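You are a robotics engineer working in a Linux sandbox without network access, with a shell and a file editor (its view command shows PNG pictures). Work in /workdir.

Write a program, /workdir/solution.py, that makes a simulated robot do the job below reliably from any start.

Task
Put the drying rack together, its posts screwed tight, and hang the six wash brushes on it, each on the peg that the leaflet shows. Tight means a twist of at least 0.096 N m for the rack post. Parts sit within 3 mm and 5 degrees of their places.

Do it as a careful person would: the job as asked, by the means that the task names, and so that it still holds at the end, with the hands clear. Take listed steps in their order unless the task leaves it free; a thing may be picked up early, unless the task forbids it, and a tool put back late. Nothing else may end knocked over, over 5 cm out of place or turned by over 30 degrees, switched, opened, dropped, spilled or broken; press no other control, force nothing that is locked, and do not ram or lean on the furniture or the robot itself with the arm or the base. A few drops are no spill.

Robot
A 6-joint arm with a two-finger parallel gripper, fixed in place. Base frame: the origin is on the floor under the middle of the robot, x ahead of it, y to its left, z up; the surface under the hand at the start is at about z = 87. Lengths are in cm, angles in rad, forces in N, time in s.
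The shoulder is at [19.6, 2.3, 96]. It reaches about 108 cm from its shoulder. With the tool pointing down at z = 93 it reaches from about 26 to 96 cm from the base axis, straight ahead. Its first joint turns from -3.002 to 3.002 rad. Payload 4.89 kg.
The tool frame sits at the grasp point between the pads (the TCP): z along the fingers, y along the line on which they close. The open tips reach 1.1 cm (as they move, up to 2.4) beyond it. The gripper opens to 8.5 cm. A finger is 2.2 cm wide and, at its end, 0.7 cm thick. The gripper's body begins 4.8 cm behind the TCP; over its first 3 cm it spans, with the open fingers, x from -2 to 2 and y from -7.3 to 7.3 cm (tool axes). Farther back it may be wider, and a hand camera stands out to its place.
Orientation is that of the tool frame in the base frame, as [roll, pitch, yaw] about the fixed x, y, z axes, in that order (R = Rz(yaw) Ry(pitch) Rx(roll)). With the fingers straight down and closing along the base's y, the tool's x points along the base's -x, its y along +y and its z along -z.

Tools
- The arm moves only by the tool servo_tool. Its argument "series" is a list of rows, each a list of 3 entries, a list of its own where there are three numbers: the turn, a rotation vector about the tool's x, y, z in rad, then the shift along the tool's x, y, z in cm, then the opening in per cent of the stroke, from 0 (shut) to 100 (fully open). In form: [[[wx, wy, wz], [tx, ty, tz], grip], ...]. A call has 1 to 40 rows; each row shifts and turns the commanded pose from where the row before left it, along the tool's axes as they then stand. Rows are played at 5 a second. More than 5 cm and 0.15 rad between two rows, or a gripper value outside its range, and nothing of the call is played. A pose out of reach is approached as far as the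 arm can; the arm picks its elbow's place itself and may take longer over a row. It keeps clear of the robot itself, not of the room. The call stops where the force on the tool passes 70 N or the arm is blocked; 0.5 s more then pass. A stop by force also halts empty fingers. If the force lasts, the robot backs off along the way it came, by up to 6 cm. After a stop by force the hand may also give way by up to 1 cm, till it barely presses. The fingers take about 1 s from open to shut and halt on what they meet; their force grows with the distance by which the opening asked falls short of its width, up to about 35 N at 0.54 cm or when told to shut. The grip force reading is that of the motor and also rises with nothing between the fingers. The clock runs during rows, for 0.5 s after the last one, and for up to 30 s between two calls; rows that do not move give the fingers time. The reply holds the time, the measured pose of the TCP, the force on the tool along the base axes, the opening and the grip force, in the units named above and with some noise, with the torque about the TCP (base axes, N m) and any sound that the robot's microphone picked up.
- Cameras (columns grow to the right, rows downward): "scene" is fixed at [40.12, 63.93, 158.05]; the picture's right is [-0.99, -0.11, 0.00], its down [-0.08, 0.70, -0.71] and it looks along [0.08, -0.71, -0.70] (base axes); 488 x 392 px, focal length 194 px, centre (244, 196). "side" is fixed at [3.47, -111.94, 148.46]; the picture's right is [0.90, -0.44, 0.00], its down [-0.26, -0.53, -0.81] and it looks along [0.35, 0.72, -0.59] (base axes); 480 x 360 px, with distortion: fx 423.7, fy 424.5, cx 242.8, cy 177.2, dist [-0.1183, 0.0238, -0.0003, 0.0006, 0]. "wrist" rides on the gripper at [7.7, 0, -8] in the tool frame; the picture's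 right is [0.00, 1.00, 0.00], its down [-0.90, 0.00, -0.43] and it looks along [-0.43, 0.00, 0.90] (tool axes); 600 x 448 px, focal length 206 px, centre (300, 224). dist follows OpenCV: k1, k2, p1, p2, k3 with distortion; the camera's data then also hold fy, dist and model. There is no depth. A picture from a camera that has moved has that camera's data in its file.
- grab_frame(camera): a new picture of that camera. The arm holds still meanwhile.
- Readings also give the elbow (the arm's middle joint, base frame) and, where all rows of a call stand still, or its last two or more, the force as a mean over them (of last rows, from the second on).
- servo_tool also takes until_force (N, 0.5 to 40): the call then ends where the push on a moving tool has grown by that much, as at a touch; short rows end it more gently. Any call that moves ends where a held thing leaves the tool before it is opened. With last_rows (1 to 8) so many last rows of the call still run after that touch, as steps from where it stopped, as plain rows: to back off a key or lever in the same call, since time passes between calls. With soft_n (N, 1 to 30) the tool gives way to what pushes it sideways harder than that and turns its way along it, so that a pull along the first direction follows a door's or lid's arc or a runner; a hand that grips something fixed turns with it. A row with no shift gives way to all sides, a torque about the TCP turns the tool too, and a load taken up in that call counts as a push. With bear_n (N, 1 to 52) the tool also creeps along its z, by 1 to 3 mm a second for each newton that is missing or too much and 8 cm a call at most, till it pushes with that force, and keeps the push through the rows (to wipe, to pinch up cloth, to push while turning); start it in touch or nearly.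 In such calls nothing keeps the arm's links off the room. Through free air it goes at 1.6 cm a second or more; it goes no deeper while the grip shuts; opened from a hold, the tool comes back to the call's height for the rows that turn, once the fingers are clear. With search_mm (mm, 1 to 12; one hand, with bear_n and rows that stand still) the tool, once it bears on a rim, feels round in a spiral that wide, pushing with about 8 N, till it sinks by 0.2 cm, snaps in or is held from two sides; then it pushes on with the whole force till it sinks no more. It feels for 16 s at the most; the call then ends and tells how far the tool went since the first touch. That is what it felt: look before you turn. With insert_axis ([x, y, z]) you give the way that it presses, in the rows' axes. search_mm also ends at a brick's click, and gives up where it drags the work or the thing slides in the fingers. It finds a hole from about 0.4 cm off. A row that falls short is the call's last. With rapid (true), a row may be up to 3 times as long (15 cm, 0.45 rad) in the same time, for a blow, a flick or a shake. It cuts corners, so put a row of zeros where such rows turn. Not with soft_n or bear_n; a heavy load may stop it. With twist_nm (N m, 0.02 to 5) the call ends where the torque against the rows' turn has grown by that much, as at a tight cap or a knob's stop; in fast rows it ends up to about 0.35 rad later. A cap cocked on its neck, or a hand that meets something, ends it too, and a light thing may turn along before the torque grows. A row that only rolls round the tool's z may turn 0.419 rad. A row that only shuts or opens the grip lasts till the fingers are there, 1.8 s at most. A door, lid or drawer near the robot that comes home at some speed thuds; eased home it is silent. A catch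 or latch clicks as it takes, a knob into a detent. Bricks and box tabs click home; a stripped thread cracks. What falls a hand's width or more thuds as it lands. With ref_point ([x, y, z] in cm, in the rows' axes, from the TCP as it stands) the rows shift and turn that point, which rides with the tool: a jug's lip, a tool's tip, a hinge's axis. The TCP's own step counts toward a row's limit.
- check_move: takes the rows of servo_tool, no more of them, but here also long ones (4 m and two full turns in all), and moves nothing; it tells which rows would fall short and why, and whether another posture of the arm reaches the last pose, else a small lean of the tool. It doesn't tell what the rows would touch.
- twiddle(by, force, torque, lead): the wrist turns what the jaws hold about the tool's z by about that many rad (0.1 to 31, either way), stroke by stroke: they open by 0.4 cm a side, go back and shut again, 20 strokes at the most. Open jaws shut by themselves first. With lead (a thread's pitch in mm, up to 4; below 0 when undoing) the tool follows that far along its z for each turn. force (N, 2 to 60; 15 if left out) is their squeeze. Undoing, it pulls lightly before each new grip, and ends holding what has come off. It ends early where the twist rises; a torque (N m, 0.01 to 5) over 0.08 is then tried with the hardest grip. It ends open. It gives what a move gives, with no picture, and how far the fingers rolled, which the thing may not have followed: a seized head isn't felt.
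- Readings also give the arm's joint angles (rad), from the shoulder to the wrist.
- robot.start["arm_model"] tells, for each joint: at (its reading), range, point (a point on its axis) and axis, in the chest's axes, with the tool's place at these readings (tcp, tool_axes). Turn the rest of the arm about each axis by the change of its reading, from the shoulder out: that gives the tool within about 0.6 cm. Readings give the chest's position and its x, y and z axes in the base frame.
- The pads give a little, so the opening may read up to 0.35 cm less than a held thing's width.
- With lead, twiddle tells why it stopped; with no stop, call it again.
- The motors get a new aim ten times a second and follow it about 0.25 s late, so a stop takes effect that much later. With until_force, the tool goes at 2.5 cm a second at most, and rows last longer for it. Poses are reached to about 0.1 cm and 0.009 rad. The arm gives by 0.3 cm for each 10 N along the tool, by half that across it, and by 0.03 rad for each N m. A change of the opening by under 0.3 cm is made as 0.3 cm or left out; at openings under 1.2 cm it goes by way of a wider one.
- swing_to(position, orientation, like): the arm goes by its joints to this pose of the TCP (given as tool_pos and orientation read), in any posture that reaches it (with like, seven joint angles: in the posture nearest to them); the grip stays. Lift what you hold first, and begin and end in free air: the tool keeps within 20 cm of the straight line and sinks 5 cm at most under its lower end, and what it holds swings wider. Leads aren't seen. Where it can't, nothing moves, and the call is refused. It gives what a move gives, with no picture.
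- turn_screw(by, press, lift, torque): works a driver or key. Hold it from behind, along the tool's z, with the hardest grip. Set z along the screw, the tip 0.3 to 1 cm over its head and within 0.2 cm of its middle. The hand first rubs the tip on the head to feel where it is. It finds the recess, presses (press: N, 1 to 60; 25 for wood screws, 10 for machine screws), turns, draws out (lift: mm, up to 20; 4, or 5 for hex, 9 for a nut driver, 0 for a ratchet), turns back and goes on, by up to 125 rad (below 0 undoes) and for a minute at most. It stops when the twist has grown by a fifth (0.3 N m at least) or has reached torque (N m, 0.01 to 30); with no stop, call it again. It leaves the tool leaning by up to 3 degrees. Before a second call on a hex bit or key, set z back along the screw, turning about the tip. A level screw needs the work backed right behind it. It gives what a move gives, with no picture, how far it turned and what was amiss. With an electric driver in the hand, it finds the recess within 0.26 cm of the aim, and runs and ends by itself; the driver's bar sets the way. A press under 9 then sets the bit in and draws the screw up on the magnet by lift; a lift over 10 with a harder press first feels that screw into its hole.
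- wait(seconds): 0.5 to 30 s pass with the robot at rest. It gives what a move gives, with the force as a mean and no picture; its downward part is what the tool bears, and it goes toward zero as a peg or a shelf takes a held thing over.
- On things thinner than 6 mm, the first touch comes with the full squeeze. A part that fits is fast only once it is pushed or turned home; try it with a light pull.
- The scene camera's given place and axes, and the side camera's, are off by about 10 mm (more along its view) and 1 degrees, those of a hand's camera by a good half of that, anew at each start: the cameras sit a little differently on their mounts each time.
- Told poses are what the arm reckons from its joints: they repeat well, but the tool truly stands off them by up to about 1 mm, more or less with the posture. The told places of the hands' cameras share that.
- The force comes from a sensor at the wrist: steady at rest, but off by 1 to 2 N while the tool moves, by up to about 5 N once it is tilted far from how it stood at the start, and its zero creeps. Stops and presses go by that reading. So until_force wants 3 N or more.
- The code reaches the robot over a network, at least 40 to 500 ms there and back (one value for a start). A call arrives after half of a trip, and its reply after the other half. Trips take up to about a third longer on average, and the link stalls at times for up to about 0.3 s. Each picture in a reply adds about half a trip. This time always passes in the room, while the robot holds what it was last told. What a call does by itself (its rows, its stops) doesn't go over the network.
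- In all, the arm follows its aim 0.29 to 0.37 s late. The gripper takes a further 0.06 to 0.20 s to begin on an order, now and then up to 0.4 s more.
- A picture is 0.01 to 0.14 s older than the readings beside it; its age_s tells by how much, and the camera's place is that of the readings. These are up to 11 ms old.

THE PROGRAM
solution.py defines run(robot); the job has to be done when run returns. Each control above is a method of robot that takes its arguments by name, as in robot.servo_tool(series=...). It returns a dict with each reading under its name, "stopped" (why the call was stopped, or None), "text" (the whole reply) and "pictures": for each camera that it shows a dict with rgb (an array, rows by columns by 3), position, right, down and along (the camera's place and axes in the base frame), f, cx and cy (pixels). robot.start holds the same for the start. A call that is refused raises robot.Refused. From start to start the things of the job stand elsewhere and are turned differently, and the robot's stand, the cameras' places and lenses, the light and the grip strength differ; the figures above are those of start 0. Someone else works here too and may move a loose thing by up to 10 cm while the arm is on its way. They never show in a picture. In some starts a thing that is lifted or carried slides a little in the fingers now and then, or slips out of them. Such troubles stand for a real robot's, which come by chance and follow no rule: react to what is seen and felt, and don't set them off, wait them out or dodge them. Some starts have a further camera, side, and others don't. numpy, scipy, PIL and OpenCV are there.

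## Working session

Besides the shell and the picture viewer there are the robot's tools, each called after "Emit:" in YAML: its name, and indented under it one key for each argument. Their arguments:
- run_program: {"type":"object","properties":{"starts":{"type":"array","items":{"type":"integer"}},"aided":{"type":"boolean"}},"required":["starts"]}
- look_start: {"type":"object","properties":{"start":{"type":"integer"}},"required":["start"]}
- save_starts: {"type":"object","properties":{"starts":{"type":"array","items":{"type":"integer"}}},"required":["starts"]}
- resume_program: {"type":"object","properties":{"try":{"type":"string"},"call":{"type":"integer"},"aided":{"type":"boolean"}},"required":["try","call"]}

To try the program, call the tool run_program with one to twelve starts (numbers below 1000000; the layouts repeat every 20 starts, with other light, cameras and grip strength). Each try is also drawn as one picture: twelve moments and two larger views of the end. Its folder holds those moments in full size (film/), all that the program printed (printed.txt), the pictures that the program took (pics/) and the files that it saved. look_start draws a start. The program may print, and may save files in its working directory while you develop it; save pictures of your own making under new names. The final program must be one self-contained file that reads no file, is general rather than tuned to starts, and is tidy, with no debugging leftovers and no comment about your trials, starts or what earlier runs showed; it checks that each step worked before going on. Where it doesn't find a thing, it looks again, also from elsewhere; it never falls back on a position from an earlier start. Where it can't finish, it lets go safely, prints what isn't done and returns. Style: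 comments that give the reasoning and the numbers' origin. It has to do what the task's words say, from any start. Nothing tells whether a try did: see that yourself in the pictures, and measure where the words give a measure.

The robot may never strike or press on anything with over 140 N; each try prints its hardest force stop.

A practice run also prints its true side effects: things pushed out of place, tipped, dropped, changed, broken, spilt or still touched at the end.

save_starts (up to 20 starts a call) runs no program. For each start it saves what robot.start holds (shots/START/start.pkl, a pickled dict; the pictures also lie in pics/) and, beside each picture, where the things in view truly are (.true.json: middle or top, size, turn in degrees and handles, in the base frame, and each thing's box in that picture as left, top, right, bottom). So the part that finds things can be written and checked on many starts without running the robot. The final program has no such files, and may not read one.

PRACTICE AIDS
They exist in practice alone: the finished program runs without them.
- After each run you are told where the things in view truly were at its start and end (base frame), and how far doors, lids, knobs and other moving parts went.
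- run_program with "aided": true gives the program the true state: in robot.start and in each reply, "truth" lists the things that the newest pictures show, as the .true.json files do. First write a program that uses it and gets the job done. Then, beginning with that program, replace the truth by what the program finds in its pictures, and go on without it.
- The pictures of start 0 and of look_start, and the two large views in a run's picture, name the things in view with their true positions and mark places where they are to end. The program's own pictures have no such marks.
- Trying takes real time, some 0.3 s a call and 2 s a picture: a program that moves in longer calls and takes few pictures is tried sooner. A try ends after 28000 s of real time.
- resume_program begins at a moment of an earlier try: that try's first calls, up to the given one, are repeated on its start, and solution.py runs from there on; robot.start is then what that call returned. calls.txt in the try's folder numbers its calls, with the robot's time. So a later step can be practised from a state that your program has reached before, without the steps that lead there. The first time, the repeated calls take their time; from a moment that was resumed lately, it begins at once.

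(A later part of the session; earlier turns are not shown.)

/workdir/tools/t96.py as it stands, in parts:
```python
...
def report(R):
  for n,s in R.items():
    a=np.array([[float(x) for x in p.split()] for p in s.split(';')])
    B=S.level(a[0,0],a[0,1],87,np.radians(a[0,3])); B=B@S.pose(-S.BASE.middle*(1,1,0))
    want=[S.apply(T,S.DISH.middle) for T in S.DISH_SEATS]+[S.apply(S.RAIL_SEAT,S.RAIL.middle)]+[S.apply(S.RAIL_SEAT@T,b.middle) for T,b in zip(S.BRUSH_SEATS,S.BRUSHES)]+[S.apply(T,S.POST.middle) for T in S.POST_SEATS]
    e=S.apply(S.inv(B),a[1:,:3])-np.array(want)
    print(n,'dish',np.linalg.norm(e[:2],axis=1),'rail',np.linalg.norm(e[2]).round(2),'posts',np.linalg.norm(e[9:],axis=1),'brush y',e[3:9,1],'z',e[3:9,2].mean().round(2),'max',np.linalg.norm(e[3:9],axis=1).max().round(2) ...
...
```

```bash
cd /workdir && cat tools/t96.py && ls runs | tail -5 && sed -n 1,120p solution.py
```

```text
import sys,numpy as np
sys.path.insert(0,'/workdir/my')
import final_056 as S
np.set_printoptions(precision=2,suppress=True,linewidth=200)
# base; dishes; rail; six brushes; posts  (x y z yaw)
R={
345:"43.0 -64.2 88.6 -99;42.3 -58.3 89.1 -99;40.4 -69.7 89.1 -99;43.9 -64.4 106.6 -99;44.0 -54.8 99.6 -99;43.5 -58.6 99.8 -100;43.1 -62.3 100.0 -99;42.3 -66.1 100.2 -99;41.8 -69.7 100.4 -99;41.0 -73.6 100.6 -99;46.7 -57.1 98.4 0;44.3 -72.1 98.4 0",
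346:"54.8 -57.5 88.6 -92;53.3 -51.7 89.1 -92;53.0 -63.2 89.1 -92;55.7 -57.5 106.6 -92;54.8 -48.0 99.6 -94;54.9 -51.7 99.8 -91;54.6 -55.5 100.0 -93;54.4 -59.4 100.2 -92;54.4 -63.1 100.4 -92;54.2 -66.9 100.6 -91;57.6 -50.0 98.4 0;57.1 -65.2 98.4 0",
347:"45.3 -64.3 88.6 -92;43.7 -58.5 89.1 -92;43.3 -70.0 89.1 -92;46.2 -64.4 106.6 -92;45.1 -54.9 99.6 -94;44.8 -58.6 99.8 -89;45.0 -62.5 100.0 -90;44.6 -66.2 100.2 -92;44.7 -70.0 100.4 -91;44.3 -73.9 100.6 -93;48.0 -56.8 98.4 0;47.5 -72.0 98.4 0",
348:"49.9 -53.6 88.6 -90;48.3 -47.9 89.1 -90;48.2 -59.5 89.1 -90;50.8 -53.6 106.6 -90;49.5 -44.2 99.6 -90;49.5 -47.9 99.8 -90;49.6 -51.7 100.0 -90;49.5 -55.6 100.2 -90;49.5 -59.3 100.4 -90;49.2 -63.2 100.6 -91;52.5 -46.1 98.4 0;52.4 -61.3 98.4 0",
349:"35.3 -63.2 88.6 -134;38.2 -57.9 89.1 -134;30.1 -66.2 89.1 -134;36.0 -63.8 106.6 -134;41.6 -56.1 99.6 -133;39.0 -58.9 99.8 -135;36.3 -61.5 100.0 -134;33.8 -64.4 100.2 -135;31.1 -67.1 100.4 -134;28.3 -69.8 100.6 -134;42.4 -59.5 98.4 0;31.8 -70.4 98.4 0",
350:"78.5 -29.6 88.6 -93;77.2 -23.7 89.1 -93;76.6 -35.3 89.1 87;79.5 -29.7 106.6 -93;78.7 -20.1 99.6 -93;78.5 -23.9 99.8 -93;78.3 -27.6 100.0 -93;78.3 -31.6 100.2 -93;78.0 -35.2 100.4 -93;77.7 -39.2 100.6 -93;81.4 -22.2 98.4 0;80.7 -37.3 98.4 0",
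351:"78.3 -24.4 88.6 -83;75.9 -18.9 89.1 -83;77.4 -30.4 89.1 -83;79.2 -24.3 106.6 -83;76.7 -15.0 99.6 -82;77.3 -18.8 99.8 -83;77.6 -22.6 100.0 -83;78.1 -26.4 100.2 -83;78.7 -30.2 100.4 -83;79.1 -33.9 100.6 -82;79.8 -16.5 98.4 0;81.8 -31.6 98.4 0",
352:"38.0 -68.4 88.6 -137;41.2 -63.2 89.1 43;32.6 -71.1 89.1 -137;38.6 -69.1 106.6 -137;44.7 -61.6 99.6 -137;41.9 -64.3 99.8 -137;39.1 -66.8 100.0 -137;36.3 -69.4 100.2 -137;33.6 -72.1 100.4 -137;30.7 -74.6 100.6 -137;45.3 -65.0 98.4 0;34.2 -75.4 98.4 0",
353:"47.8 -51.3 88.6 -91;46.2 -45.5 89.1 -91;46.0 -57.1 89.1 -91;48.7 -51.3 106.6 -91;47.4 -41.8 99.7 -91;47.4 -45.6 99.9 -91;47.3 -49.3 100.1 -91;47.2 -53.2 100.3 -91;47.3 -57.0 100.5 -91;47.0 -60.8 100.7 -91;50.4 -43.7 98.4 0;50.1 -58.9 98.4 0",
354:"46.1 -63.5 88.6 -85;43.9 -57.9 89.1 -85;45.0 -69.4 89.1 -85;47.0 -63.4 106.6 -85;44.7 -54.1 99.6 -84;45.3 -57.9 99.8 -85;45.7 -61.7 100.0 -85;46.0 -65.5 100.2 -85;46.4 -69.3 100.4 -85;46.5 -73.0 100.6 -85;48.0 -55.7 98.4 0;49.3 -70.9 98.4 0",
355:"43.5 -63.7 88.6 -77;40.5 -58.4 89.1 -77;43.1 -69.8 89.1 -77;44.3 -63.5 106.6 -77;40.9 -54.5 99.6 -77;41.9 -58.2 99.8 -77;42.6 -62.0 100.0 -77;43.5 -65.6 100.2 -77;44.4 -69.3 100.4 -77;45.1 -73.2 100.6 -77;44.2 -55.8 98.4 0;47.6 -70.6 98.4 0",
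356:"47.4 -62.4 88.6 -83;44.9 -56.9 89.1 -83;46.4 -68.4 89.1 -83;48.3 -62.3 106.6 -83;45.7 -53.1 99.6 -82;46.2 -56.8 99.8 -83;46.8 -60.5 100.0 -83;47.2 -64.3 100.2 -82;48.0 -68.1 100.4 -83;47.9 -72.0 100.6 -83;48.9 -54.6 98.4 0;50.8 -69.6 98.4 0",
}
def report(R):
  for n,s in R.items():
    a=np.array([[float(x) for x in p.split()] for p in s.split(';')])
    B=S.level(a[0,0],a[0,1],87,np.radians(a[0,3])); B=B@S.pose(-S.BASE.middle*(1,1,0))
    want=[S.apply(T,S.DISH.middle) for T in S.DISH_SEATS]+[S.apply(S.RAIL_SEAT,S.RAIL.middle)]+[S.apply(S.RAIL_SEAT@T,b.middle) for T,b in zip(S.BRUSH_SEATS,S.BRUSHES)]+[S.apply(T,S.POST.middle) for T in S.POST_SEATS]
    e=S.apply(S.inv(B),a[1:,:3])-np.array(want)
    print(n,'dish',np.linalg.norm(e[:2],axis=1),'rail',np.linalg.norm(e[2]).round(2),'posts',np.linalg.norm(e[9:],axis=1),'brush y',e[3:9,1],'z',e[3:9,2].mean().round(2),'max',np.linalg.norm(e[3:9],axis=1).max().round(2),'yaw',np.abs((a[1:10,3]-a[0,3]+90)%180-90).max())
if __name__=='__main__': report(R)
099_start634
099_start635
099_start636
099_start638
099_start639
"""Build the drying rack and hang its six brushes, by the wrist camera and by touch.

The steps are the leaflet's: the dishes into the base, the posts screwed tight, the rail onto the
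posts, and the brushes onto its pegs. Each part is known by its edges and its colour, and is found
by fitting these to pictures; the first pictures, of the base, also tell where the camera truly
sits on the hand. Before a part goes in, one picture shows it in the fingers together with its
seat; another shows afterwards that it is there. A step that fails, as when a part slips or has
been moved, is begun again from what is then seen.
"""
import copy
import itertools

import cv2
import numpy as np
from scipy.linalg import eigh
from scipy.ndimage import gaussian_filter1d, gaussian_gradient_magnitude, maximum_filter, maximum_filter1d
from scipy.optimize import least_squares
from scipy.spatial.transform import Rotation

# ---------------------------------------------------------------------------------------------
# Poses: 4 x 4 matrices, cm and rad.
# ---------------------------------------------------------------------------------------------
X, Y, Z = np.eye(3)
inv = np.linalg.inv
norm = np.linalg.norm


def pose(place=(0, 0, 0), turn=None):
    T = np.eye(4)
    T[:3, 3] = place
    if turn is not None:
        T[:3, :3] = turn
    return T


def shift(x=0.0, y=0.0, z=0.0):
    return pose((x, y, z))


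def spin(axis, angle):
    return pose(turn=Rotation.from_rotvec(np.multiply(axis, angle)).as_matrix())


def nudge(step):
    """The small move given as three shifts and a rotation vector."""
    return pose(step[:3], Rotation.from_rotvec(step[3:]).as_matrix())


def step_between(A, B):
    """The step, in A's axes, for which A @ nudge(step) is B."""
    D = inv(A) @ B
    return np.r_[D[:3, 3], Rotation.from_matrix(D[:3, :3]).as_rotvec()]


def apply(T, points):
    return np.asarray(points, float) @ T[:3, :3].T + T[:3, 3]


def unit(v):
    return v / np.maximum(norm(v, axis=-1, keepdims=True), 1e-9)


def wrap(angle):
    return (angle + np.pi) % (2 * np.pi) - np.pi


def heading(T):
    return np.arctan2(T[1, 0], T[0, 0])


def level(x, y, z, yaw):
    return shift(x, y, z) @ spin(Z, yaw)


def bearing(v):
    return np.arctan2(v[1], v[0])


def apart(A, B):
    return norm(A[:3, 3] - B[:3, 3])


def lean(T):
    """The angle between a pose's z and the vertical."""
    return np.arccos(np.clip(T[2, 2], -1, 1))


def block(low, high, T=np.eye(4)):
    """A box between two corners in T's axes, as its middle's pose and its half sizes."""
    low, high = np.array(low, float), np.array(high, float)
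    return T @ pose((low + high) / 2), (high - low) / 2


# Fingers straight down, with the camera on the side of the x axis.
DOWN = spin(X, np.pi)


# ---------------------------------------------------------------------------------------------
# The arm: kinematics, and moves given as poses in the base frame.
# ---------------------------------------------------------------------------------------------
class Trouble(Exception):
    """A step did not go as it should; the message says what was seen or felt."""


class Missing(Trouble):
    """A thing was looked for all over the desk, and not found."""


class Chain:
    """The six joints, in the posture that the arm starts in: elbow up, wrist not flipped."""

    def __init__(self, start):
        model = start["arm_model"]
        point = np.array(model["point"], float) + start["chest position"]
        axis = np.array(model["axis"], float)
        across = axis[1]

        def in_plane(v):
            return norm(v - across * (v @ across))
```

```bash
cd /workdir/tools && cat > t_099.py <<'E'
from t96 import report
R={
634:"46.0 -63.3 88.6 -85;43.8 -57.7 89.1 -85;44.7 -69.2 89.1 -85;46.9 -63.2 106.6 -85;44.9 -53.8 99.6 -86;45.2 -57.7 99.8 -85;45.4 -61.4 100.0 -85;45.9 -65.1 100.2 -85;46.1 -69.1 100.4 -85;46.4 -72.7 100.6 -84;47.8 -55.5 98.4 0;49.1 -70.7 98.4 0",
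635:"43.4 -63.8 88.6 -77;40.5 -58.5 89.1 -77;43.1 -69.8 89.1 -77;44.3 -63.6 106.6 -77;40.9 -54.7 99.6 -77;41.8 -58.4 99.8 -77;42.6 -62.1 100.0 -77;43.5 -65.8 100.2 -77;44.4 -69.5 100.4 -77;45.0 -73.2 100.6 -77;44.2 -55.9 98.4 0;47.5 -70.7 98.4 0",
636:"47.6 -62.3 88.6 -82;45.1 -56.8 89.1 -82;46.7 -68.3 89.1 -82;48.5 -62.2 106.6 -82;45.8 -53.0 99.6 -81;46.6 -56.7 99.8 -81;46.9 -60.5 100.0 -82;47.4 -64.3 100.2 -82;48.3 -68.1 100.4 -82;48.5 -71.8 100.6 -82;49.0 -54.5 98.4 0;51.1 -69.5 98.4 0",
638:"48.5 -58.4 88.6 -87;46.4 -52.7 89.1 -87;47.2 -64.3 89.1 -87;49.4 -58.3 106.6 -87;47.4 -48.9 99.6 -86;47.8 -52.7 99.9 -87;47.9 -56.5 100.0 -87;48.2 -60.4 100.2 -87;48.5 -64.1 100.4 -86;48.5 -67.9 100.6 -87;50.5 -50.7 98.4 0;51.4 -65.8 98.4 0",
639:"49.7 -58.5 88.6 -91;48.1 -52.7 89.1 -90;47.9 -64.3 89.1 -91;50.6 -58.6 106.6 -91;49.4 -49.0 99.6 -91;49.4 -52.9 99.8 -91;49.3 -56.7 100.0 -91;49.3 -60.4 100.2 -90;49.2 -64.2 100.4 -91;49.1 -68.0 100.6 -91;52.3 -51.0 98.4 0;52.1 -66.2 98.4 0"}
report(R)
E
python3 t_099.py; cd ..; ls runs/099_start636 runs/098_start627; for d in runs/099_* runs/098_*; do echo == $d; cat $d/printed.txt; done
```

```text
634 dish [0.06 0.13] rail 0.06 posts [0.07 0.06] brush y [0.2  0.16 0.04 0.21 0.06 0.05] z -0.37 max 0.44 yaw 1.0
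635 dish [0.08 0.08] rail 0.07 posts [0.18 0.06] brush y [ 0.08  0.13  0.07  0.12  0.16 -0.09] z -0.37 max 0.41 yaw 0.0
636 dish [0.05 0.06] rail 0.06 posts [0.1  0.07] brush y [-0.02  0.26  0.03 -0.01  0.36  0.04] z -0.37 max 0.53 yaw 1.0
638 dish [0.11 0.11] rail 0.08 posts [0.02 0.12] brush y [-0.13  0.07 -0.03  0.07  0.17 -0.03] z -0.35 max 0.41 yaw 1.0
639 dish [0.06 0.06] rail 0.1 posts [0.09 0.15] brush y [0.   0.07 0.04 0.1  0.07 0.04] z -0.37 max 0.39 yaw 1.0
runs/098_start627:
calls.txt
film
film.png
pics
printed.txt
solution.py

runs/099_start636:
calls.txt
film
film.png
pics
printed.txt
solution.py
== runs/099_start634
The rack is built, and the brushes hang on it.
== runs/099_start635
The rack is built, and the brushes hang on it.
== runs/099_start636
The rack is built, and the brushes hang on it.
== runs/099_start638
The rack is built, and the brushes hang on it.
== runs/099_start639
The rack is built, and the brushes hang on it.
== runs/098_start620
The rack is built, and the brushes hang on it.
== runs/098_start621
blue brush: it slipped out of the fingers
The rack is built, and the brushes hang on it.
== runs/098_start622
The rack is built, and the brushes hang on it.
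== runs/098_start623
The rack is built, and the brushes hang on it.
== runs/098_start624
The rack is built, and the brushes hang on it.
== runs/098_start625
The rack is built, and the brushes hang on it.
== runs/098_start626
The rack is built, and the brushes hang on it.
== runs/098_start627
left post: the post can't be made out in the fingers
left post: the post stands on its stud, and has to be taken from above
green brush: the green brush has to be taken another way
The rack is built, and the brushes hang on it.
== runs/098_start628
The rack is built, and the brushes hang on it.
== runs/098_start630
The rack is built, and the brushes hang on it.
== runs/098_start631
rail: the rail is not seen in its place
The rack is built, and the brushes hang on it.
== runs/098_start633
The rack is built, and the brushes hang on it.
```

View /workdir/runs/099_start636/film.png

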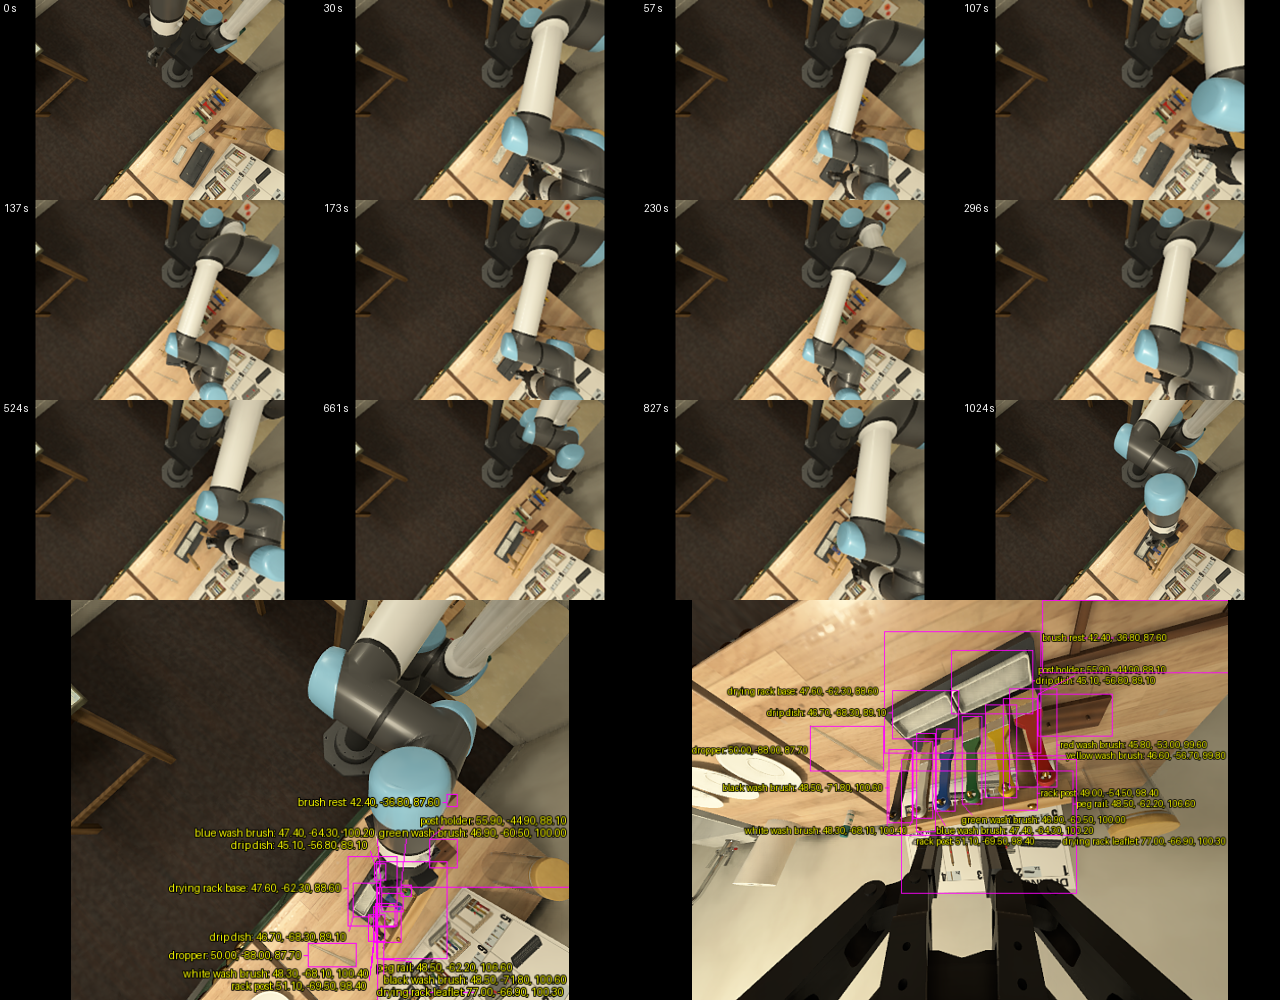

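```bash
cd /workdir && grep -n "BRUSH_SEATS\|PEG\|EYE\|HOLE" solution.py | head -50; grep -n "BRUSH_SEATS =" -B32 -A6 solution.py
```

```text
922:RAIL_TOP, RAIL_HALF, PEG_HEIGHT, PEG_LENGTH = 1.6, 1.2, 0.8, 3.1
923:PEGS = [(k - 2.5) * 3.8 for k in range(6)]
924:PEG = np.vstack([rod((0, 0, 0.3), (0, 0, 2.5), 0.19), rod((0, 0, 2.75), (0, 0, 3.07), 0.29, 0.12, pitch=0.1),
930:              + [moved(shift(x, -RAIL_HALF, PEG_HEIGHT) @ spin(X, np.pi / 2), PEG) for x in PEGS]),
932:    + [((x - 0.2, -RAIL_HALF - PEG_LENGTH, 0.6), (x + 0.2, -RAIL_HALF, 1.0)) for x in PEGS],
939:BRUSH_HALF, EYE_RADIUS, ON_REST = 0.33, 0.51, 1.55
951:             prism(circle(0, 0, EYE_RADIUS)[::-1], -BRUSH_HALF, BRUSH_HALF, pitch=0.08),
981:BRUSH_SEATS = [pose((x, -RAIL_HALF - PEG_LENGTH / 2 - 0.12, PEG_HEIGHT), np.c_[Z, -X, -Y]) for x in PEGS]
982:EYE_PLAY = 0.3  # cm by which a brush's eye hangs below the middle of its peg
1912:                            for brush, seat in zip(self.brushes, BRUSH_SEATS))
2074:        brush, rail, seat = self.brushes[k], self.rail, BRUSH_SEATS[k]
2075:        hung = raised(seat, -EYE_PLAY)
2081:        self.bring(brush, rail, [seat], [(0, -3.6, 0), (0, -2.5, 0)], 2.0, level(PEGS[k] / 2, -7.0, 3.0, np.pi / 2))
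2087:        self.arm.go(raised(self.arm.aim, 0.07 - EYE_PLAY), stride=0.1)
949-    bristles = [(root, half - 0.04), (end, half - 0.06), (end, 0.06 - half), (root, 0.04 - half)]
950-    edges = [prism(handle, -BRUSH_HALF, BRUSH_HALF, closed=False, pitch=0.15),
951-             prism(circle(0, 0, EYE_RADIUS)[::-1], -BRUSH_HALF, BRUSH_HALF, pitch=0.08),
952-             outline(bristles, 0.1, closed=False)]
953-    for turn in (np.eye(4), spin(X, np.pi)):  # the ferrule's ends on each face and flank, and the handle's end
954-        edges += [moved(turn, outline([(x, -half), (x, half)], 0.31, closed=False)) for x in (root, ferrule)]
955-        edges += [moved(turn @ spin(X, np.pi / 2), outline([(x, -0.27), (x, 0.27)], y, closed=False, pitch=0.1))
956-                  for x, y in ((root, half), (ferrule, half), (0.87, 0))]
957-    boxes = [((ferrule + 1.3, -0.7, -BRUSH_HALF), (0.9, 0.7, BRUSH_HALF)),
958-             ((end, -half, -BRUSH_HALF), (ferrule + 1.3, half, BRUSH_HALF))]
959-    # The handle's belly is gripped with a lean: hanging it, the hand then points a little down,
960-    # which keeps the wrist off its straight, singular posture. On the table the tips go less deep.
961-    grips = [Grip((x, 0, low), 1.37, 2.7, lean)
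962-             for x in (-4.5, -3.0) for low in (-0.88, -0.2) for lean in (0.35, 0.5, 0.2, 0.65)]
963-    grips += [Grip((x, 0, -0.2), 1.37, 2.7, lean, flip)
964-              for x in (-4.5, -2.2) for lean in (0, -0.35, 0.35) for flip in FLIPS]
965-    paint = box(np.linspace(ferrule + 0.5, -1, 20), (-0.25, 0.25), (0,))
966-    return Part(colour + " brush", np.vstack(edges), boxes, paint, tint, grips,
967-                [shift(z=BRUSH_HALF), shift(z=1.0) @ spin(X, np.pi / 2)])
968-
969-
970-# In the order in which the leaflet shows them on the pegs, from left to right: widest first.
971-BRUSHES = [brush("red", 3.4, 15.1, (-0.75, 1.05, 0.02)), brush("yellow", 3.0, 14.7, (-0.42, 0.04, -1.4)),
972-           brush("green", 2.6, 14.3, (-0.6, -0.78, -0.26)), brush("blue", 2.2, 13.9, (-0.58, -0.67, 0.78)),
973-           brush("white", 1.8, 13.5, (0.3, -0.14, 0.14)), brush("black", 1.4, 13.1, (-1.15, -0.11, 0.16))]
974-
975-# Seats in the base's axes.
976-DISH_SEATS = [shift(x, y, RECESS_FLOOR) for x, y in RECESSES]
977-POST_SEATS = [shift(x, y, BASE_TOP) for x, y in STUDS]
978-RAIL_SEAT = shift(0, STUDS[0][1], BASE_TOP + POST_SHOULDER)
979-# Seats in the rail's axes: eye up, flat side to the front, and half way along the peg, as in the
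980-# leaflet. The brushes' weight tips the rail, which swings them back a little: hence the 0.12 cm.
981:BRUSH_SEATS = [pose((x, -RAIL_HALF - PEG_LENGTH / 2 - 0.12, PEG_HEIGHT), np.c_[Z, -X, -Y]) for x in PEGS]
982-EYE_PLAY = 0.3  # cm by which a brush's eye hangs below the middle of its peg
983-RAIL_PLAY = 0.09  # rad by which its holes let the rail tip over the front of the posts' shoulders
984-SHOULDER_FRONT = shift(y=-0.9)  # in the rail's axes
985-
986-
987-def tipped_seat(angle):
```

```bash
cd /workdir && ls start0/pics my | head -120; cat start0/pics/000_wrist*.json | head -60
```

```text
my:
b372.png
b399.png
b441.png
b443.png
c.png
c399.png
cal_069_start456.pkl
cal_069_start459.pkl
cand_083.py
cand_096.py
d.png
drops0.png
drops1.png
dry_a.txt
dry_b.txt
dry_c.txt
dry_new.txt
dry_old.txt
f363.png
final_041.py
final_049.py
final_053.py
final_056.py
final_061.py
final_067.py
final_069.py
final_081.py
final_083.py
final_086.py
final_092.py
final_097.py
leaf.png
like.pkl
m330.png
m331.png
m334.png
m387.png
m483.png
m_side_0.png
m_side_1.png
m_wrist_0.png
m_wrist_1.png
m_wrist_2.png
o.png
o2.png
p1.png
p2.png
p3.png
p349.png
p4.png
p441.png
p456.png
p459.png
post_tones.npy
posts.pkl
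r441.png
s.png
s359.png
s363.png
s387.png
s411.png
s441.png
s456.png
s459.png
s_both.png
src_017
src_018
src_019
src_024
src_032
src_039
src_041
src_049
src_053
src_056
src_061
src_067
src_069
src_081
src_083
src_086
src_092
src_097
t145.txt
t146.txt
t74.png
t82.txt
t85.pkl
tmp.png
tone_308.pkl
tone_309.pkl
tone_310.pkl
tone_311.pkl
tone_312.pkl
tone_313.pkl
tone_314.pkl
tone_315.pkl
tone_316.pkl
tone_317.pkl
tone_318.pkl
tone_319.pkl
tone_320.pkl
tone_321.pkl
tone_322.pkl
tone_323.pkl
tone_324.pkl
tone_325.pkl
tone_326.pkl
tone_327.pkl
tone_328.pkl
tone_329.pkl
tone_330.pkl
tone_331.pkl
tone_332.pkl
tone_333.pkl
tone_334.pkl
tone_335.pkl
tone_336.pkl
tone_337.pkl
{"position": [17.99, -35.24, 129.02], "right": [-0.0003, 1.0, 0.0002], "down": [0.9029, 0.0003, 0.4299], "along": [0.4299, 0.0004, -0.9029], "f": 206.4, "cx": 300.0, "cy": 224.0, "age_s": 0.039}
```

Emit:
run_program:
  starts: [81240,81241,81242,81243,81245,81247,81250,81251,81257,81259]

```text
start 81240: the program ran to its end; ended at 705 s after 252 calls; force stops 0; side effects: none; picture: runs/100_start81240/film.png
truly, at the start (base frame, cm): drying rack base middle [46.4, -61.9, 88.6], turned -89.0 degrees; drip dish middle [36.7, -56.6, 87.8], turned -89.0 degrees; drip dish middle [36.4, -69.5, 87.8], turned -88.0 degrees; peg rail middle [27.7, -60.9, 87.8], turned -86.0 degrees; red wash brush middle [30.3, -35.8, 88.5], turned -87.0 degrees; yellow wash brush middle [29.9, -23.5, 88.5], turned -87.0 degrees; green wash brush middle [31.1, -44.0, 88.5], turned -87.0 degrees; blue wash brush middle [30.5, -27.6, 88.5], turned -87.0 degrees; white wash brush middle [31.3, -39.8, 88.5], turned -87.0 degrees; black wash brush middle [31.1, -31.6, 88.5], turned -87.0 degrees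; rack post middle [47.8, -29.8, 97.6], turned -86.0 degrees; rack post middle [48.2, -36.2, 97.6], turned -86.0 degrees; brush rest middle [31.4, -33.7, 87.6], turned -87.0 degrees; post holder middle [48.0, -33.0, 88.1], turned -86.0 degrees; lid middle [62.0, -29.0, 103.7], turned -180.0 degrees
truly, at the end (base frame, cm): drying rack base middle [46.4, -61.9, 88.6], turned -89.0 degrees; drip dish middle [44.6, -56.1, 89.1], turned -89.0 degrees; drip dish middle [44.8, -67.7, 89.1], turned -89.0 degrees; peg rail middle [47.3, -61.9, 106.6], turned -89.0 degrees; red wash brush middle [45.9, -52.4, 99.6], turned -89.0 degrees; yellow wash brush middle [45.9, -56.2, 99.8], turned -90.0 degrees; green wash brush middle [46.0, -60.0, 100.0], turned -89.0 degrees; blue wash brush middle [46.1, -63.9, 100.2], turned -89.0 degrees; white wash brush middle [46.2, -67.6, 100.4], turned -89.0 degrees; black wash brush middle [46.2, -71.4, 100.6], turned -89.0 degrees; rack post middle [48.8, -54.3, 98.4], turned 102.0 degrees; rack post middle [49.0, -69.5, 98.4], turned 100.0 degrees; drying rack leaflet middle [64.0, -57.5, 100.3], turned -90.0 degrees; dropper middle [40.0, -83.0, 87.7], turned -160.0 degrees; brush rest middle [31.4, -33.7, 87.6], turned -87.0 degrees; post holder middle [48.0, -33.0, 88.1], turned -86.0 degrees
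truly, parts that move: art cupboard drawer slides from 0 (shut) to 445 (open) mm: 0 at the start, 0 to 0 on the way, 0 at the end
The rack is built, and the brushes hang on it.

start 81241: the program ran to its end; ended at 728 s after 254 calls; force stops 0; side effects: none; picture: runs/100_start81241/film.png
truly, at the start (base frame, cm): drying rack base middle [43.5, -54.7, 88.6], turned -89.0 degrees; drip dish middle [32.7, -51.1, 87.8], turned -77.0 degrees; drip dish middle [30.1, -66.1, 87.8], turned -98.0 degrees; peg rail middle [20.7, -55.8, 87.8], turned -94.0 degrees; red wash brush middle [26.5, -31.8, 88.5], turned -94.0 degrees; yellow wash brush middle [27.6, -19.6, 88.5], turned -94.0 degrees; green wash brush middle [26.3, -40.0, 88.5], turned -94.0 degrees; blue wash brush middle [27.7, -23.7, 88.5], turned -94.0 degrees; white wash brush middle [27.0, -36.0, 88.5], turned -94.0 degrees; black wash brush middle [27.8, -27.8, 88.5], turned -94.0 degrees; rack post middle [40.7, -25.4, 97.6], turned -73.0 degrees; rack post middle [42.6, -31.5, 97.6], turned -73.0 degrees; lid middle [57.0, -24.0, 103.7], turned 180.0 degrees; glass storage jar middle [57.0, -24.0, 95.2], turned 180.0 degrees; post holder middle [41.7, -28.5, 88.1], turned -73.0 degrees; drying rack leaflet middle [60.9, -59.1, 100.3], turned -87.0 degrees
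truly, at the end (base frame, cm): drying rack base middle [43.5, -54.7, 88.6], turned -89.0 degrees; drip dish middle [41.7, -49.0, 89.1], turned -89.0 degrees; drip dish middle [41.9, -60.6, 89.1], turned -89.0 degrees; peg rail middle [44.4, -54.7, 106.6], turned -89.0 degrees; red wash brush middle [42.9, -45.2, 99.6], turned -89.0 degrees; yellow wash brush middle [43.0, -49.0, 99.8], turned -89.0 degrees; green wash brush middle [43.1, -52.8, 100.0], turned -89.0 degrees; blue wash brush middle [43.1, -56.7, 100.3], turned -89.0 degrees; white wash brush middle [43.3, -60.5, 100.4], turned -90.0 degrees; black wash brush middle [43.3, -64.2, 100.6], turned -89.0 degrees; rack post middle [45.9, -47.1, 98.4], turned 110.0 degrees; rack post middle [46.1, -62.3, 98.4], turned 111.0 degrees; drying rack leaflet middle [60.9, -59.1, 100.3], turned -87.0 degrees; brush rest middle [27.8, -29.9, 87.6], turned -94.0 degrees; post holder middle [41.7, -28.4, 88.1], turned -73.0 degrees; lid middle [57.0, -24.0, 103.7], turned 180.0 degrees
truly, parts that move: art cupboard drawer slides from 0 (shut) to 445 (open) mm: 0 at the start, 0 to 0 on the way, 0 at the end
The rack is built, and the brushes hang on it.

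start 81242: the program ran to its end; ended at 825 s after 293 calls; force stops 0; side effects: none; picture: runs/100_start81242/film.png
truly, at the start (base frame, cm): drying rack base middle [54.7, -66.8, 88.6], turned -96.0 degrees; drip dish middle [43.3, -60.8, 87.8], turned -103.0 degrees; drip dish middle [44.8, -73.7, 87.8], turned -92.0 degrees; peg rail middle [32.8, -66.8, 87.8], turned -89.0 degrees; red wash brush middle [36.2, -38.0, 88.5], turned -102.0 degrees; yellow wash brush middle [39.0, -26.0, 88.5], turned -102.0 degrees; green wash brush middle [35.0, -46.2, 88.5], turned -102.0 degrees; blue wash brush middle [38.5, -30.1, 88.5], turned -102.0 degrees; white wash brush middle [36.2, -42.2, 88.5], turned -102.0 degrees; black wash brush middle [38.1, -34.2, 88.5], turned -102.0 degrees; rack post middle [55.0, -39.7, 97.6], turned -117.0 degrees; rack post middle [52.2, -45.4, 97.6], turned -117.0 degrees; lid middle [67.0, -34.0, 103.7], turned -180.0 degrees; glass storage jar middle [67.0, -34.0, 95.2], turned -180.0 degrees; brush rest middle [37.8, -36.3, 87.6], turned -102.0 degrees; post holder middle [53.6, -42.5, 88.1], turned -117.0 degrees
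truly, at the end (base frame, cm): drying rack base middle [47.5, -63.0, 88.6], turned -96.0 degrees; drip dish middle [46.4, -57.1, 89.1], turned -96.0 degrees; drip dish middle [45.2, -68.5, 89.1], turned -96.0 degrees; peg rail middle [48.4, -63.1, 106.6], turned -96.0 degrees; red wash brush middle [48.0, -53.5, 99.6], turned -95.0 degrees; yellow wash brush middle [47.8, -57.3, 99.8], turned -96.0 degrees; green wash brush middle [47.4, -61.1, 100.0], turned -96.0 degrees; blue wash brush middle [46.7, -64.9, 100.2], turned -96.0 degrees; white wash brush middle [46.6, -68.6, 100.4], turned -96.0 degrees; black wash brush middle [46.2, -72.5, 100.6], turned -95.0 degrees; rack post middle [50.8, -55.7, 98.4], turned 63.0 degrees; rack post middle [49.2, -70.8, 98.4], turned 63.0 degrees; post holder middle [53.6, -42.5, 88.1], turned -117.0 degrees; brush rest middle [37.8, -36.3, 87.6], turned -102.0 degrees; drying rack leaflet middle [72.3, -66.5, 100.3], turned -90.0 degrees; lid middle [67.0, -34.0, 103.7], turned -180.0 degrees
truly, parts that move: art cupboard drawer slides from 0 (shut) to 445 (open) mm: 0 at the start, 0 to 0 on the way, 0 at the end
left dish: the fingers met something 0.6 cm before the dish
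The rack is built, and the brushes hang on it.

start 81243: the program ran to its end; ended at 837 s after 273 calls; force stops 0; side effects: none; picture: runs/100_start81243/film.png
truly, at the start (base frame, cm): drying rack base middle [47.2, -70.2, 88.6], turned -99.0 degrees; drip dish middle [35.9, -57.8, 87.8], turned -96.0 degrees; drip dish middle [35.7, -74.0, 87.8], turned -83.0 degrees; peg rail middle [27.8, -73.6, 87.8], turned -89.0 degrees; red wash brush middle [32.6, -40.4, 88.5], turned -89.0 degrees; yellow wash brush middle [32.7, -28.1, 88.5], turned -89.0 degrees; green wash brush middle [33.1, -48.6, 88.5], turned -89.0 degrees; blue wash brush middle [33.1, -32.2, 88.5], turned -89.0 degrees; white wash brush middle [33.5, -44.5, 88.5], turned -89.0 degrees; black wash brush middle [33.6, -36.3, 88.5], turned -89.0 degrees; rack post middle [45.3, -34.3, 97.6], turned -86.0 degrees; rack post middle [45.7, -40.7, 97.6], turned -86.0 degrees; brush rest middle [33.8, -38.3, 87.6], turned -89.0 degrees
truly, at the end (base frame, cm): drying rack base middle [44.6, -64.9, 88.6], turned -100.0 degrees; drip dish middle [44.0, -58.9, 89.1], turned -100.0 degrees; drip dish middle [41.9, -70.2, 89.1], turned -100.0 degrees; peg rail middle [45.5, -65.0, 106.6], turned -100.0 degrees; red wash brush middle [45.9, -55.4, 99.6], turned -100.0 degrees; yellow wash brush middle [45.2, -59.2, 99.8], turned -99.0 degrees; green wash brush middle [44.5, -63.0, 100.1], turned -100.0 degrees; blue wash brush middle [43.9, -66.6, 100.2], turned -100.0 degrees; white wash brush middle [43.4, -70.4, 100.4], turned -100.0 degrees; black wash brush middle [42.4, -74.2, 100.6], turned -100.0 degrees; rack post middle [48.4, -57.8, 98.4], turned 92.0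 degrees; rack post middle [45.8, -72.8, 98.4], turned 86.0 degrees; drying rack leaflet middle [66.0, -66.9, 100.3], turned -91.0 degrees; brush rest middle [33.8, -38.3, 87.6], turned -89.0 degrees; post holder middle [45.5, -37.5, 88.1], turned -86.0 degrees; lid middle [62.0, -34.0, 103.7], turned -180.0 degrees
truly, parts that move: art cupboard drawer slides from 0 (shut) to 445 (open) mm: 0 at the start, 0 to 0 on the way, 0 at the end
The rack is built, and the brushes hang on it.

start 81245: the program ran to its end; ended at 865 s after 301 calls; force stops 0; side effects: none; picture: runs/100_start81245/film.png
truly, at the start (base frame, cm): drying rack base middle [43.4, -64.3, 88.6], turned 80.0 degrees; drip dish middle [31.4, -56.3, 87.8], turned -100.0 degrees; drip dish middle [31.0, -71.3, 87.8], turned -89.0 degrees; peg rail middle [22.2, -60.9, 87.8], turned 100.0 degrees; red wash brush middle [27.8, -36.9, 88.5], turned -81.0 degrees; yellow wash brush middle [26.1, -24.7, 88.5], turned -81.0 degrees; green wash brush middle [29.4, -45.0, 88.5], turned -81.0 degrees; blue wash brush middle [27.1, -28.7, 88.5], turned -81.0 degrees; white wash brush middle [29.2, -40.8, 88.5], turned -81.0 degrees; black wash brush middle [28.1, -32.7, 88.5], turned -81.0 degrees; rack post middle [42.8, -28.8, 97.6], turned -96.0 degrees; rack post middle [42.2, -35.2, 97.6], turned -96.0 degrees; brush rest middle [28.6, -34.7, 87.6], turned -81.0 degrees; post holder middle [42.5, -32.0, 88.1], turned -96.0 degrees; lid middle [57.0, -29.0, 103.7], turned -180.0 degrees
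truly, at the end (base frame, cm): drying rack base middle [42.8, -64.2, 88.6], turned -100.0 degrees; drip dish middle [42.1, -58.3, 89.1], turned -100.0 degrees; drip dish middle [40.2, -69.7, 89.1], turned -100.0 degrees; peg rail middle [43.7, -64.4, 106.6], turned -100.0 degrees; red wash brush middle [44.0, -54.8, 99.6], turned -100.0 degrees; yellow wash brush middle [43.4, -58.6, 99.8], turned -100.0 degrees; green wash brush middle [42.8, -62.4, 100.0], turned -100.0 degrees; blue wash brush middle [42.1, -66.1, 100.2], turned -100.0 degrees; white wash brush middle [41.5, -69.9, 100.4], turned -100.0 degrees; black wash brush middle [40.8, -73.5, 100.7], turned -100.0 degrees; rack post middle [46.6, -57.2, 98.4], turned 82.0 degrees; rack post middle [44.0, -72.2, 98.4], turned 84.0 degrees; drying rack leaflet middle [62.3, -61.5, 100.3], turned -90.0 degrees; dropper middle [35.0, -83.0, 87.7], turned -160.0 degrees; brush rest middle [28.6, -34.7, 87.6], turned -81.0 degrees; lid middle [57.0, -29.0, 103.7], turned -180.0 degrees
truly, parts that move: art cupboard drawer slides from 0 (shut) to 445 (open) mm: 0 at the start, 0 to 0 on the way, 0 at the end
rail: the rail is not where it was
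The rack is built, and the brushes hang on it.

start 81247: the program ran to its end; ended at 771 s after 271 calls; force stops 0; side effects: none; picture: runs/100_start81247/film.png
truly, at the start (base frame, cm): drying rack base middle [49.3, -67.3, 88.6], turned -91.0 degrees; drip dish middle [36.4, -58.5, 87.8], turned -92.0 degrees; drip dish middle [38.9, -76.2, 87.8], turned -79.0 degrees; peg rail middle [28.9, -64.6, 87.8], turned -88.0 degrees; red wash brush middle [36.7, -39.0, 88.5], turned -87.0 degrees; yellow wash brush middle [36.3, -26.7, 88.5], turned -87.0 degrees; green wash brush middle [37.5, -47.2, 88.5], turned -87.0 degrees; blue wash brush middle [36.9, -30.8, 88.5], turned -87.0 degrees; white wash brush middle [37.7, -43.1, 88.5], turned -87.0 degrees; black wash brush middle [37.5, -34.9, 88.5], turned -87.0 degrees; rack post middle [50.9, -34.5, 97.6], turned -82.0 degrees; rack post middle [51.7, -40.9, 97.6], turned -82.0 degrees; brush rest middle [37.8, -36.9, 87.6], turned -87.0 degrees; lid middle [62.0, -34.0, 103.7], turned -180.0 degrees; post holder middle [51.3, -37.7, 88.1], turned -82.0 degrees; glass storage jar middle [62.0, -34.0, 95.2], turned -180.0 degrees
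truly, at the end (base frame, cm): drying rack base middle [45.1, -64.3, 88.6], turned -92.0 degrees; drip dish middle [43.5, -58.5, 89.1], turned -92.0 degrees; drip dish middle [43.2, -70.0, 89.1], turned -92.0 degrees; peg rail middle [46.0, -64.3, 106.6], turned -92.0 degrees; red wash brush middle [45.0, -54.8, 99.6], turned -92.0 degrees; yellow wash brush middle [44.9, -58.6, 99.8], turned -92.0 degrees; green wash brush middle [44.7, -62.4, 100.0], turned -92.0 degrees; blue wash brush middle [44.6, -66.2, 100.2], turned -92.0 degrees; white wash brush middle [44.6, -70.0, 100.4], turned -92.0 degrees; black wash brush middle [44.3, -73.9, 100.6], turned -92.0 degrees; rack post middle [47.8, -56.8, 98.4], turned 103.0 degrees; rack post middle [47.4, -72.0, 98.4], turned 104.0 degrees; drying rack leaflet middle [66.8, -63.2, 100.3], turned -91.0 degrees; brush rest middle [37.8, -36.9, 87.6], turned -87.0 degrees; lid middle [62.0, -34.0, 103.7], turned -180.0 degrees; post holder middle [51.3, -37.7, 88.1], turned -82.0 degrees
truly, parts that move: art cupboard drawer slides from 0 (shut) to 445 (open) mm: 0 at the start, 0 to 0 on the way, 0 at the end
The rack is built, and the brushes hang on it.

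start 81250: the program ran to its end; ended at 855 s after 308 calls; force stops 0; side effects: none; picture: runs/100_start81250/film.png
truly, at the start (base frame, cm): drying rack base middle [78.5, -29.7, 88.6], turned -92.0 degrees; drip dish middle [65.8, -17.3, 87.8], turned -89.0 degrees; drip dish middle [66.3, -36.5, 87.8], turned 86.0 degrees; peg rail middle [58.0, -29.9, 87.8], turned -85.0 degrees; red wash brush middle [63.0, 1.4, 88.5], turned -88.0 degrees; yellow wash brush middle [62.8, 13.7, 88.5], turned -88.0 degrees; green wash brush middle [63.7, -6.8, 88.5], turned -88.0 degrees; blue wash brush middle [63.4, 9.6, 88.5], turned -88.0 degrees; white wash brush middle [64.0, -2.7, 88.5], turned -88.0 degrees; black wash brush middle [63.9, 5.5, 88.5], turned -88.0 degrees; rack post middle [80.2, 5.5, 97.6], turned -122.0 degrees; rack post middle [76.9, 0.1, 97.6], turned -122.0 degrees; dropper middle [70.0, -48.0, 87.7], turned -160.0 degrees
truly, at the end (base frame, cm): drying rack base middle [78.4, -29.7, 88.6], turned -92.0 degrees; drip dish middle [77.0, -23.9, 89.1], turned -93.0 degrees; drip dish middle [76.5, -35.5, 89.1], turned 88.0 degrees; peg rail middle [79.4, -29.7, 106.6], turned -92.0 degrees; red wash brush middle [78.5, -20.2, 99.6], turned -93.0 degrees; yellow wash brush middle [78.3, -23.9, 99.8], turned -93.0 degrees; green wash brush middle [78.2, -27.7, 100.0], turned -92.0 degrees; blue wash brush middle [78.2, -31.6, 100.2], turned -93.0 degrees; white wash brush middle [78.0, -35.4, 100.4], turned -93.0 degrees; black wash brush middle [77.7, -39.2, 100.6], turned -92.0 degrees; rack post middle [81.2, -22.2, 98.4], turned 65.0 degrees; rack post middle [80.6, -37.4, 98.4], turned 55.0 degrees; drying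 rack leaflet middle [96.0, -24.3, 100.3], turned -88.0 degrees; dropper middle [70.0, -48.0, 87.7], turned -160.0 degrees; lid middle [92.0, 6.0, 103.7], turned -180.0 degrees; post holder middle [78.5, 2.8, 88.1], turned -122.0 degrees
truly, parts that move: art cupboard drawer slides from 0 (shut) to 445 (open) mm: 0 at the start, 0 to 0 on the way, 0 at the end
rail: it slipped out of the fingers
rail: the rail is not where it was
white brush: the white brush does not hang square
The rack is built, and the brushes hang on it.

start 81251: the program ran to its end; ended at 758 s after 288 calls; force stops 0; side effects: none; picture: runs/100_start81251/film.png
truly, at the start (base frame, cm): drying rack base middle [78.8, -24.4, 88.6], turned 97.0 degrees; drip dish middle [67.7, -20.5, 87.8], turned -87.0 degrees; drip dish middle [67.6, -36.3, 87.8], turned -90.0 degrees; peg rail middle [57.9, -25.9, 87.8], turned -100.0 degrees; red wash brush middle [60.5, 0.9, 88.5], turned -84.0 degrees; yellow wash brush middle [59.5, 13.2, 88.5], turned -84.0 degrees; green wash brush middle [61.7, -7.2, 88.5], turned -84.0 degrees; blue wash brush middle [60.3, 9.1, 88.5], turned -84.0 degrees; white wash brush middle [61.7, -3.1, 88.5], turned -84.0 degrees; black wash brush middle [61.1, 5.1, 88.5], turned -84.0 degrees; rack post middle [76.3, 3.3, 97.6], turned -94.0 degrees; rack post middle [75.9, -3.1, 97.6], turned -94.0 degrees; dropper middle [70.0, -48.0, 87.7], turned -160.0 degrees
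truly, at the end (base frame, cm): drying rack base middle [78.2, -24.4, 88.6], turned -83.0 degrees; drip dish middle [75.8, -18.9, 89.1], turned -83.0 degrees; drip dish middle [77.3, -30.4, 89.1], turned -83.0 degrees; peg rail middle [79.1, -24.3, 106.6], turned -83.0 degrees; red wash brush middle [76.7, -15.1, 99.6], turned -84.0 degrees; yellow wash brush middle [77.3, -18.8, 99.8], turned -83.0 degrees; green wash brush middle [77.7, -22.6, 100.0], turned -83.0 degrees; blue wash brush middle [78.1, -26.4, 100.2], turned -83.0 degrees; white wash brush middle [78.7, -30.0, 100.4], turned -83.0 degrees; black wash brush middle [79.0, -34.0, 100.6], turned -83.0 degrees; rack post middle [79.8, -16.6, 98.4], turned 97.0 degrees; rack post middle [81.6, -31.7, 98.4], turned 99.0 degrees; drying rack leaflet middle [97.3, -26.5, 100.3], turned -90.0 degrees; post holder middle [76.1, 0.1, 88.1], turned -93.0 degrees; lid middle [92.0, 6.0, 103.7], turned -180.0 degrees; dropper middle [70.0, -48.0, 87.7], turned -160.0 degrees
truly, parts that move: art cupboard drawer slides from 0 (shut) to 445 (open) mm: 0 at the start, 0 to 0 on the way, 0 at the end
The rack is built, and the brushes hang on it.

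start 81257: the program ran to its end; ended at 849 s after 271 calls; force stops 0; side effects: none; picture: runs/100_start81257/film.png
truly, at the start (base frame, cm): drying rack base middle [27.0, -67.8, 88.6], turned -144.0 degrees; drip dish middle [27.0, -51.7, 87.8], turned -129.0 degrees; drip dish middle [14.3, -63.9, 87.8], turned -136.0 degrees; peg rail middle [15.1, -50.1, 87.8], turned -140.0 degrees; red wash brush middle [38.8, -36.7, 88.5], turned -133.0 degrees; yellow wash brush middle [47.3, -27.8, 88.5], turned -133.0 degrees; green wash brush middle [33.5, -43.0, 88.5], turned -133.0 degrees; blue wash brush middle [44.8, -31.0, 88.5], turned -133.0 degrees; white wash brush middle [36.6, -40.2, 88.5], turned -133.0 degrees; black wash brush middle [42.3, -34.3, 88.5], turned -133.0 degrees; rack post middle [47.9, -46.6, 97.6], turned -122.0 degrees; rack post middle [44.5, -52.0, 97.6], turned -122.0 degrees; brush rest middle [41.1, -36.0, 87.6], turned -133.0 degrees; lid middle [62.2, -53.7, 103.7], turned 135.0 degrees; post holder middle [46.2, -49.3, 88.1], turned -122.0 degrees; glass storage jar middle [62.2, -53.7, 95.2], turned 135.0 degrees
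truly, at the end (base frame, cm): drying rack base middle [27.0, -67.8, 88.6], turned -144.0 degrees; drip dish middle [30.7, -63.0, 89.1], turned -145.0 degrees; drip dish middle [21.3, -69.8, 89.1], turned -144.0 degrees; peg rail middle [27.5, -68.5, 106.6], turned -144.0 degrees; red wash brush middle [34.6, -62.0, 99.6], turned -145.0 degrees; yellow wash brush middle [31.6, -64.3, 99.8], turned -143.0 degrees; green wash brush middle [28.4, -66.5, 100.0], turned -144.0 degrees; blue wash brush middle [25.3, -68.6, 100.2], turned -145.0 degrees; white wash brush middle [22.2, -71.1, 100.4], turned -145.0 degrees; black wash brush middle [19.2, -73.2, 100.6], turned -145.0 degrees; rack post middle [34.6, -65.4, 98.4], turned 7.0 degrees; rack post middle [22.3, -74.3, 98.4], turned 4.0 degrees; drying rack leaflet middle [43.7, -78.4, 100.3], turned -134.0 degrees; post holder middle [46.2, -49.3, 88.1], turned -122.0 degrees; dropper middle [8.5, -76.4, 87.7], turned 155.0 degrees; lid middle [62.2, -53.7, 103.7], turned 135.0 degrees
truly, parts that move: art cupboard drawer slides from 0 (shut) to 445 (open) mm: 0 at the start, 0 to 0 on the way, 0 at the end
left dish: the dish is not where it was
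The rack is built, and the brushes hang on it.

start 81259: the program ran to its end; ended at 852 s after 296 calls; force stops 0; side effects: none; picture: runs/100_start81259/film.png
truly, at the start (base frame, cm): drying rack base middle [50.1, -58.6, 88.6], turned 91.0 degrees; drip dish middle [37.6, -54.5, 87.8], turned -62.0 degrees; drip dish middle [36.0, -68.5, 87.8], turned -63.0 degrees; peg rail middle [26.5, -64.5, 87.8], turned -92.0 degrees; red wash brush middle [33.2, -36.8, 88.5], turned -84.0 degrees; yellow wash brush middle [32.1, -24.5, 88.5], turned -84.0 degrees; green wash brush middle [34.5, -44.9, 88.5], turned -84.0 degrees; blue wash brush middle [32.9, -28.5, 88.5], turned -84.0 degrees; white wash brush middle [34.5, -40.7, 88.5], turned -84.0 degrees; black wash brush middle [33.8, -32.6, 88.5], turned -84.0 degrees; rack post middle [48.3, -29.8, 97.6], turned -99.0 degrees; rack post middle [47.3, -36.1, 97.6], turned -99.0 degrees; lid middle [62.0, -29.0, 103.7], turned 180.0 degrees; post holder middle [47.8, -32.9, 88.1], turned -99.0 degrees; glass storage jar middle [62.0, -29.0, 95.2], turned 180.0 degrees; brush rest middle [34.2, -34.6, 87.6], turned -84.0 degrees
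truly, at the end (base frame, cm): drying rack base middle [49.6, -58.5, 88.6], turned -89.0 degrees; drip dish middle [47.9, -52.8, 89.1], turned -90.0 degrees; drip dish middle [48.0, -64.4, 89.1], turned -89.0 degrees; peg rail middle [50.5, -58.5, 106.6], turned -89.0 degrees; red wash brush middle [49.0, -49.1, 99.6], turned -89.0 degrees; yellow wash brush middle [49.1, -52.8, 99.8], turned -89.0 degrees; green wash brush middle [49.2, -56.6, 100.0], turned -89.0 degrees; blue wash brush middle [49.2, -60.5, 100.2], turned -90.0 degrees; white wash brush middle [49.3, -64.3, 100.5], turned -89.0 degrees; black wash brush middle [49.2, -68.1, 100.6], turned -89.0 degrees; rack post middle [52.0, -50.9, 98.4], turned 80.0 degrees; rack post middle [52.2, -66.1, 98.4], turned 86.0 degrees; drying rack leaflet middle [67.2, -61.5, 100.3], turned -90.0 degrees; lid middle [62.0, -29.0, 103.7], turned 180.0 degrees; brush rest middle [34.2, -34.6, 87.6], turned -84.0 degrees; post holder middle [47.8, -32.9, 88.1], turned -99.0 degrees
truly, parts that move: art cupboard drawer slides from 0 (shut) to 445 (open) mm: 0 at the start, 0 to 0 on the way, 0 at the end
The rack is built, and the brushes hang on it.
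```

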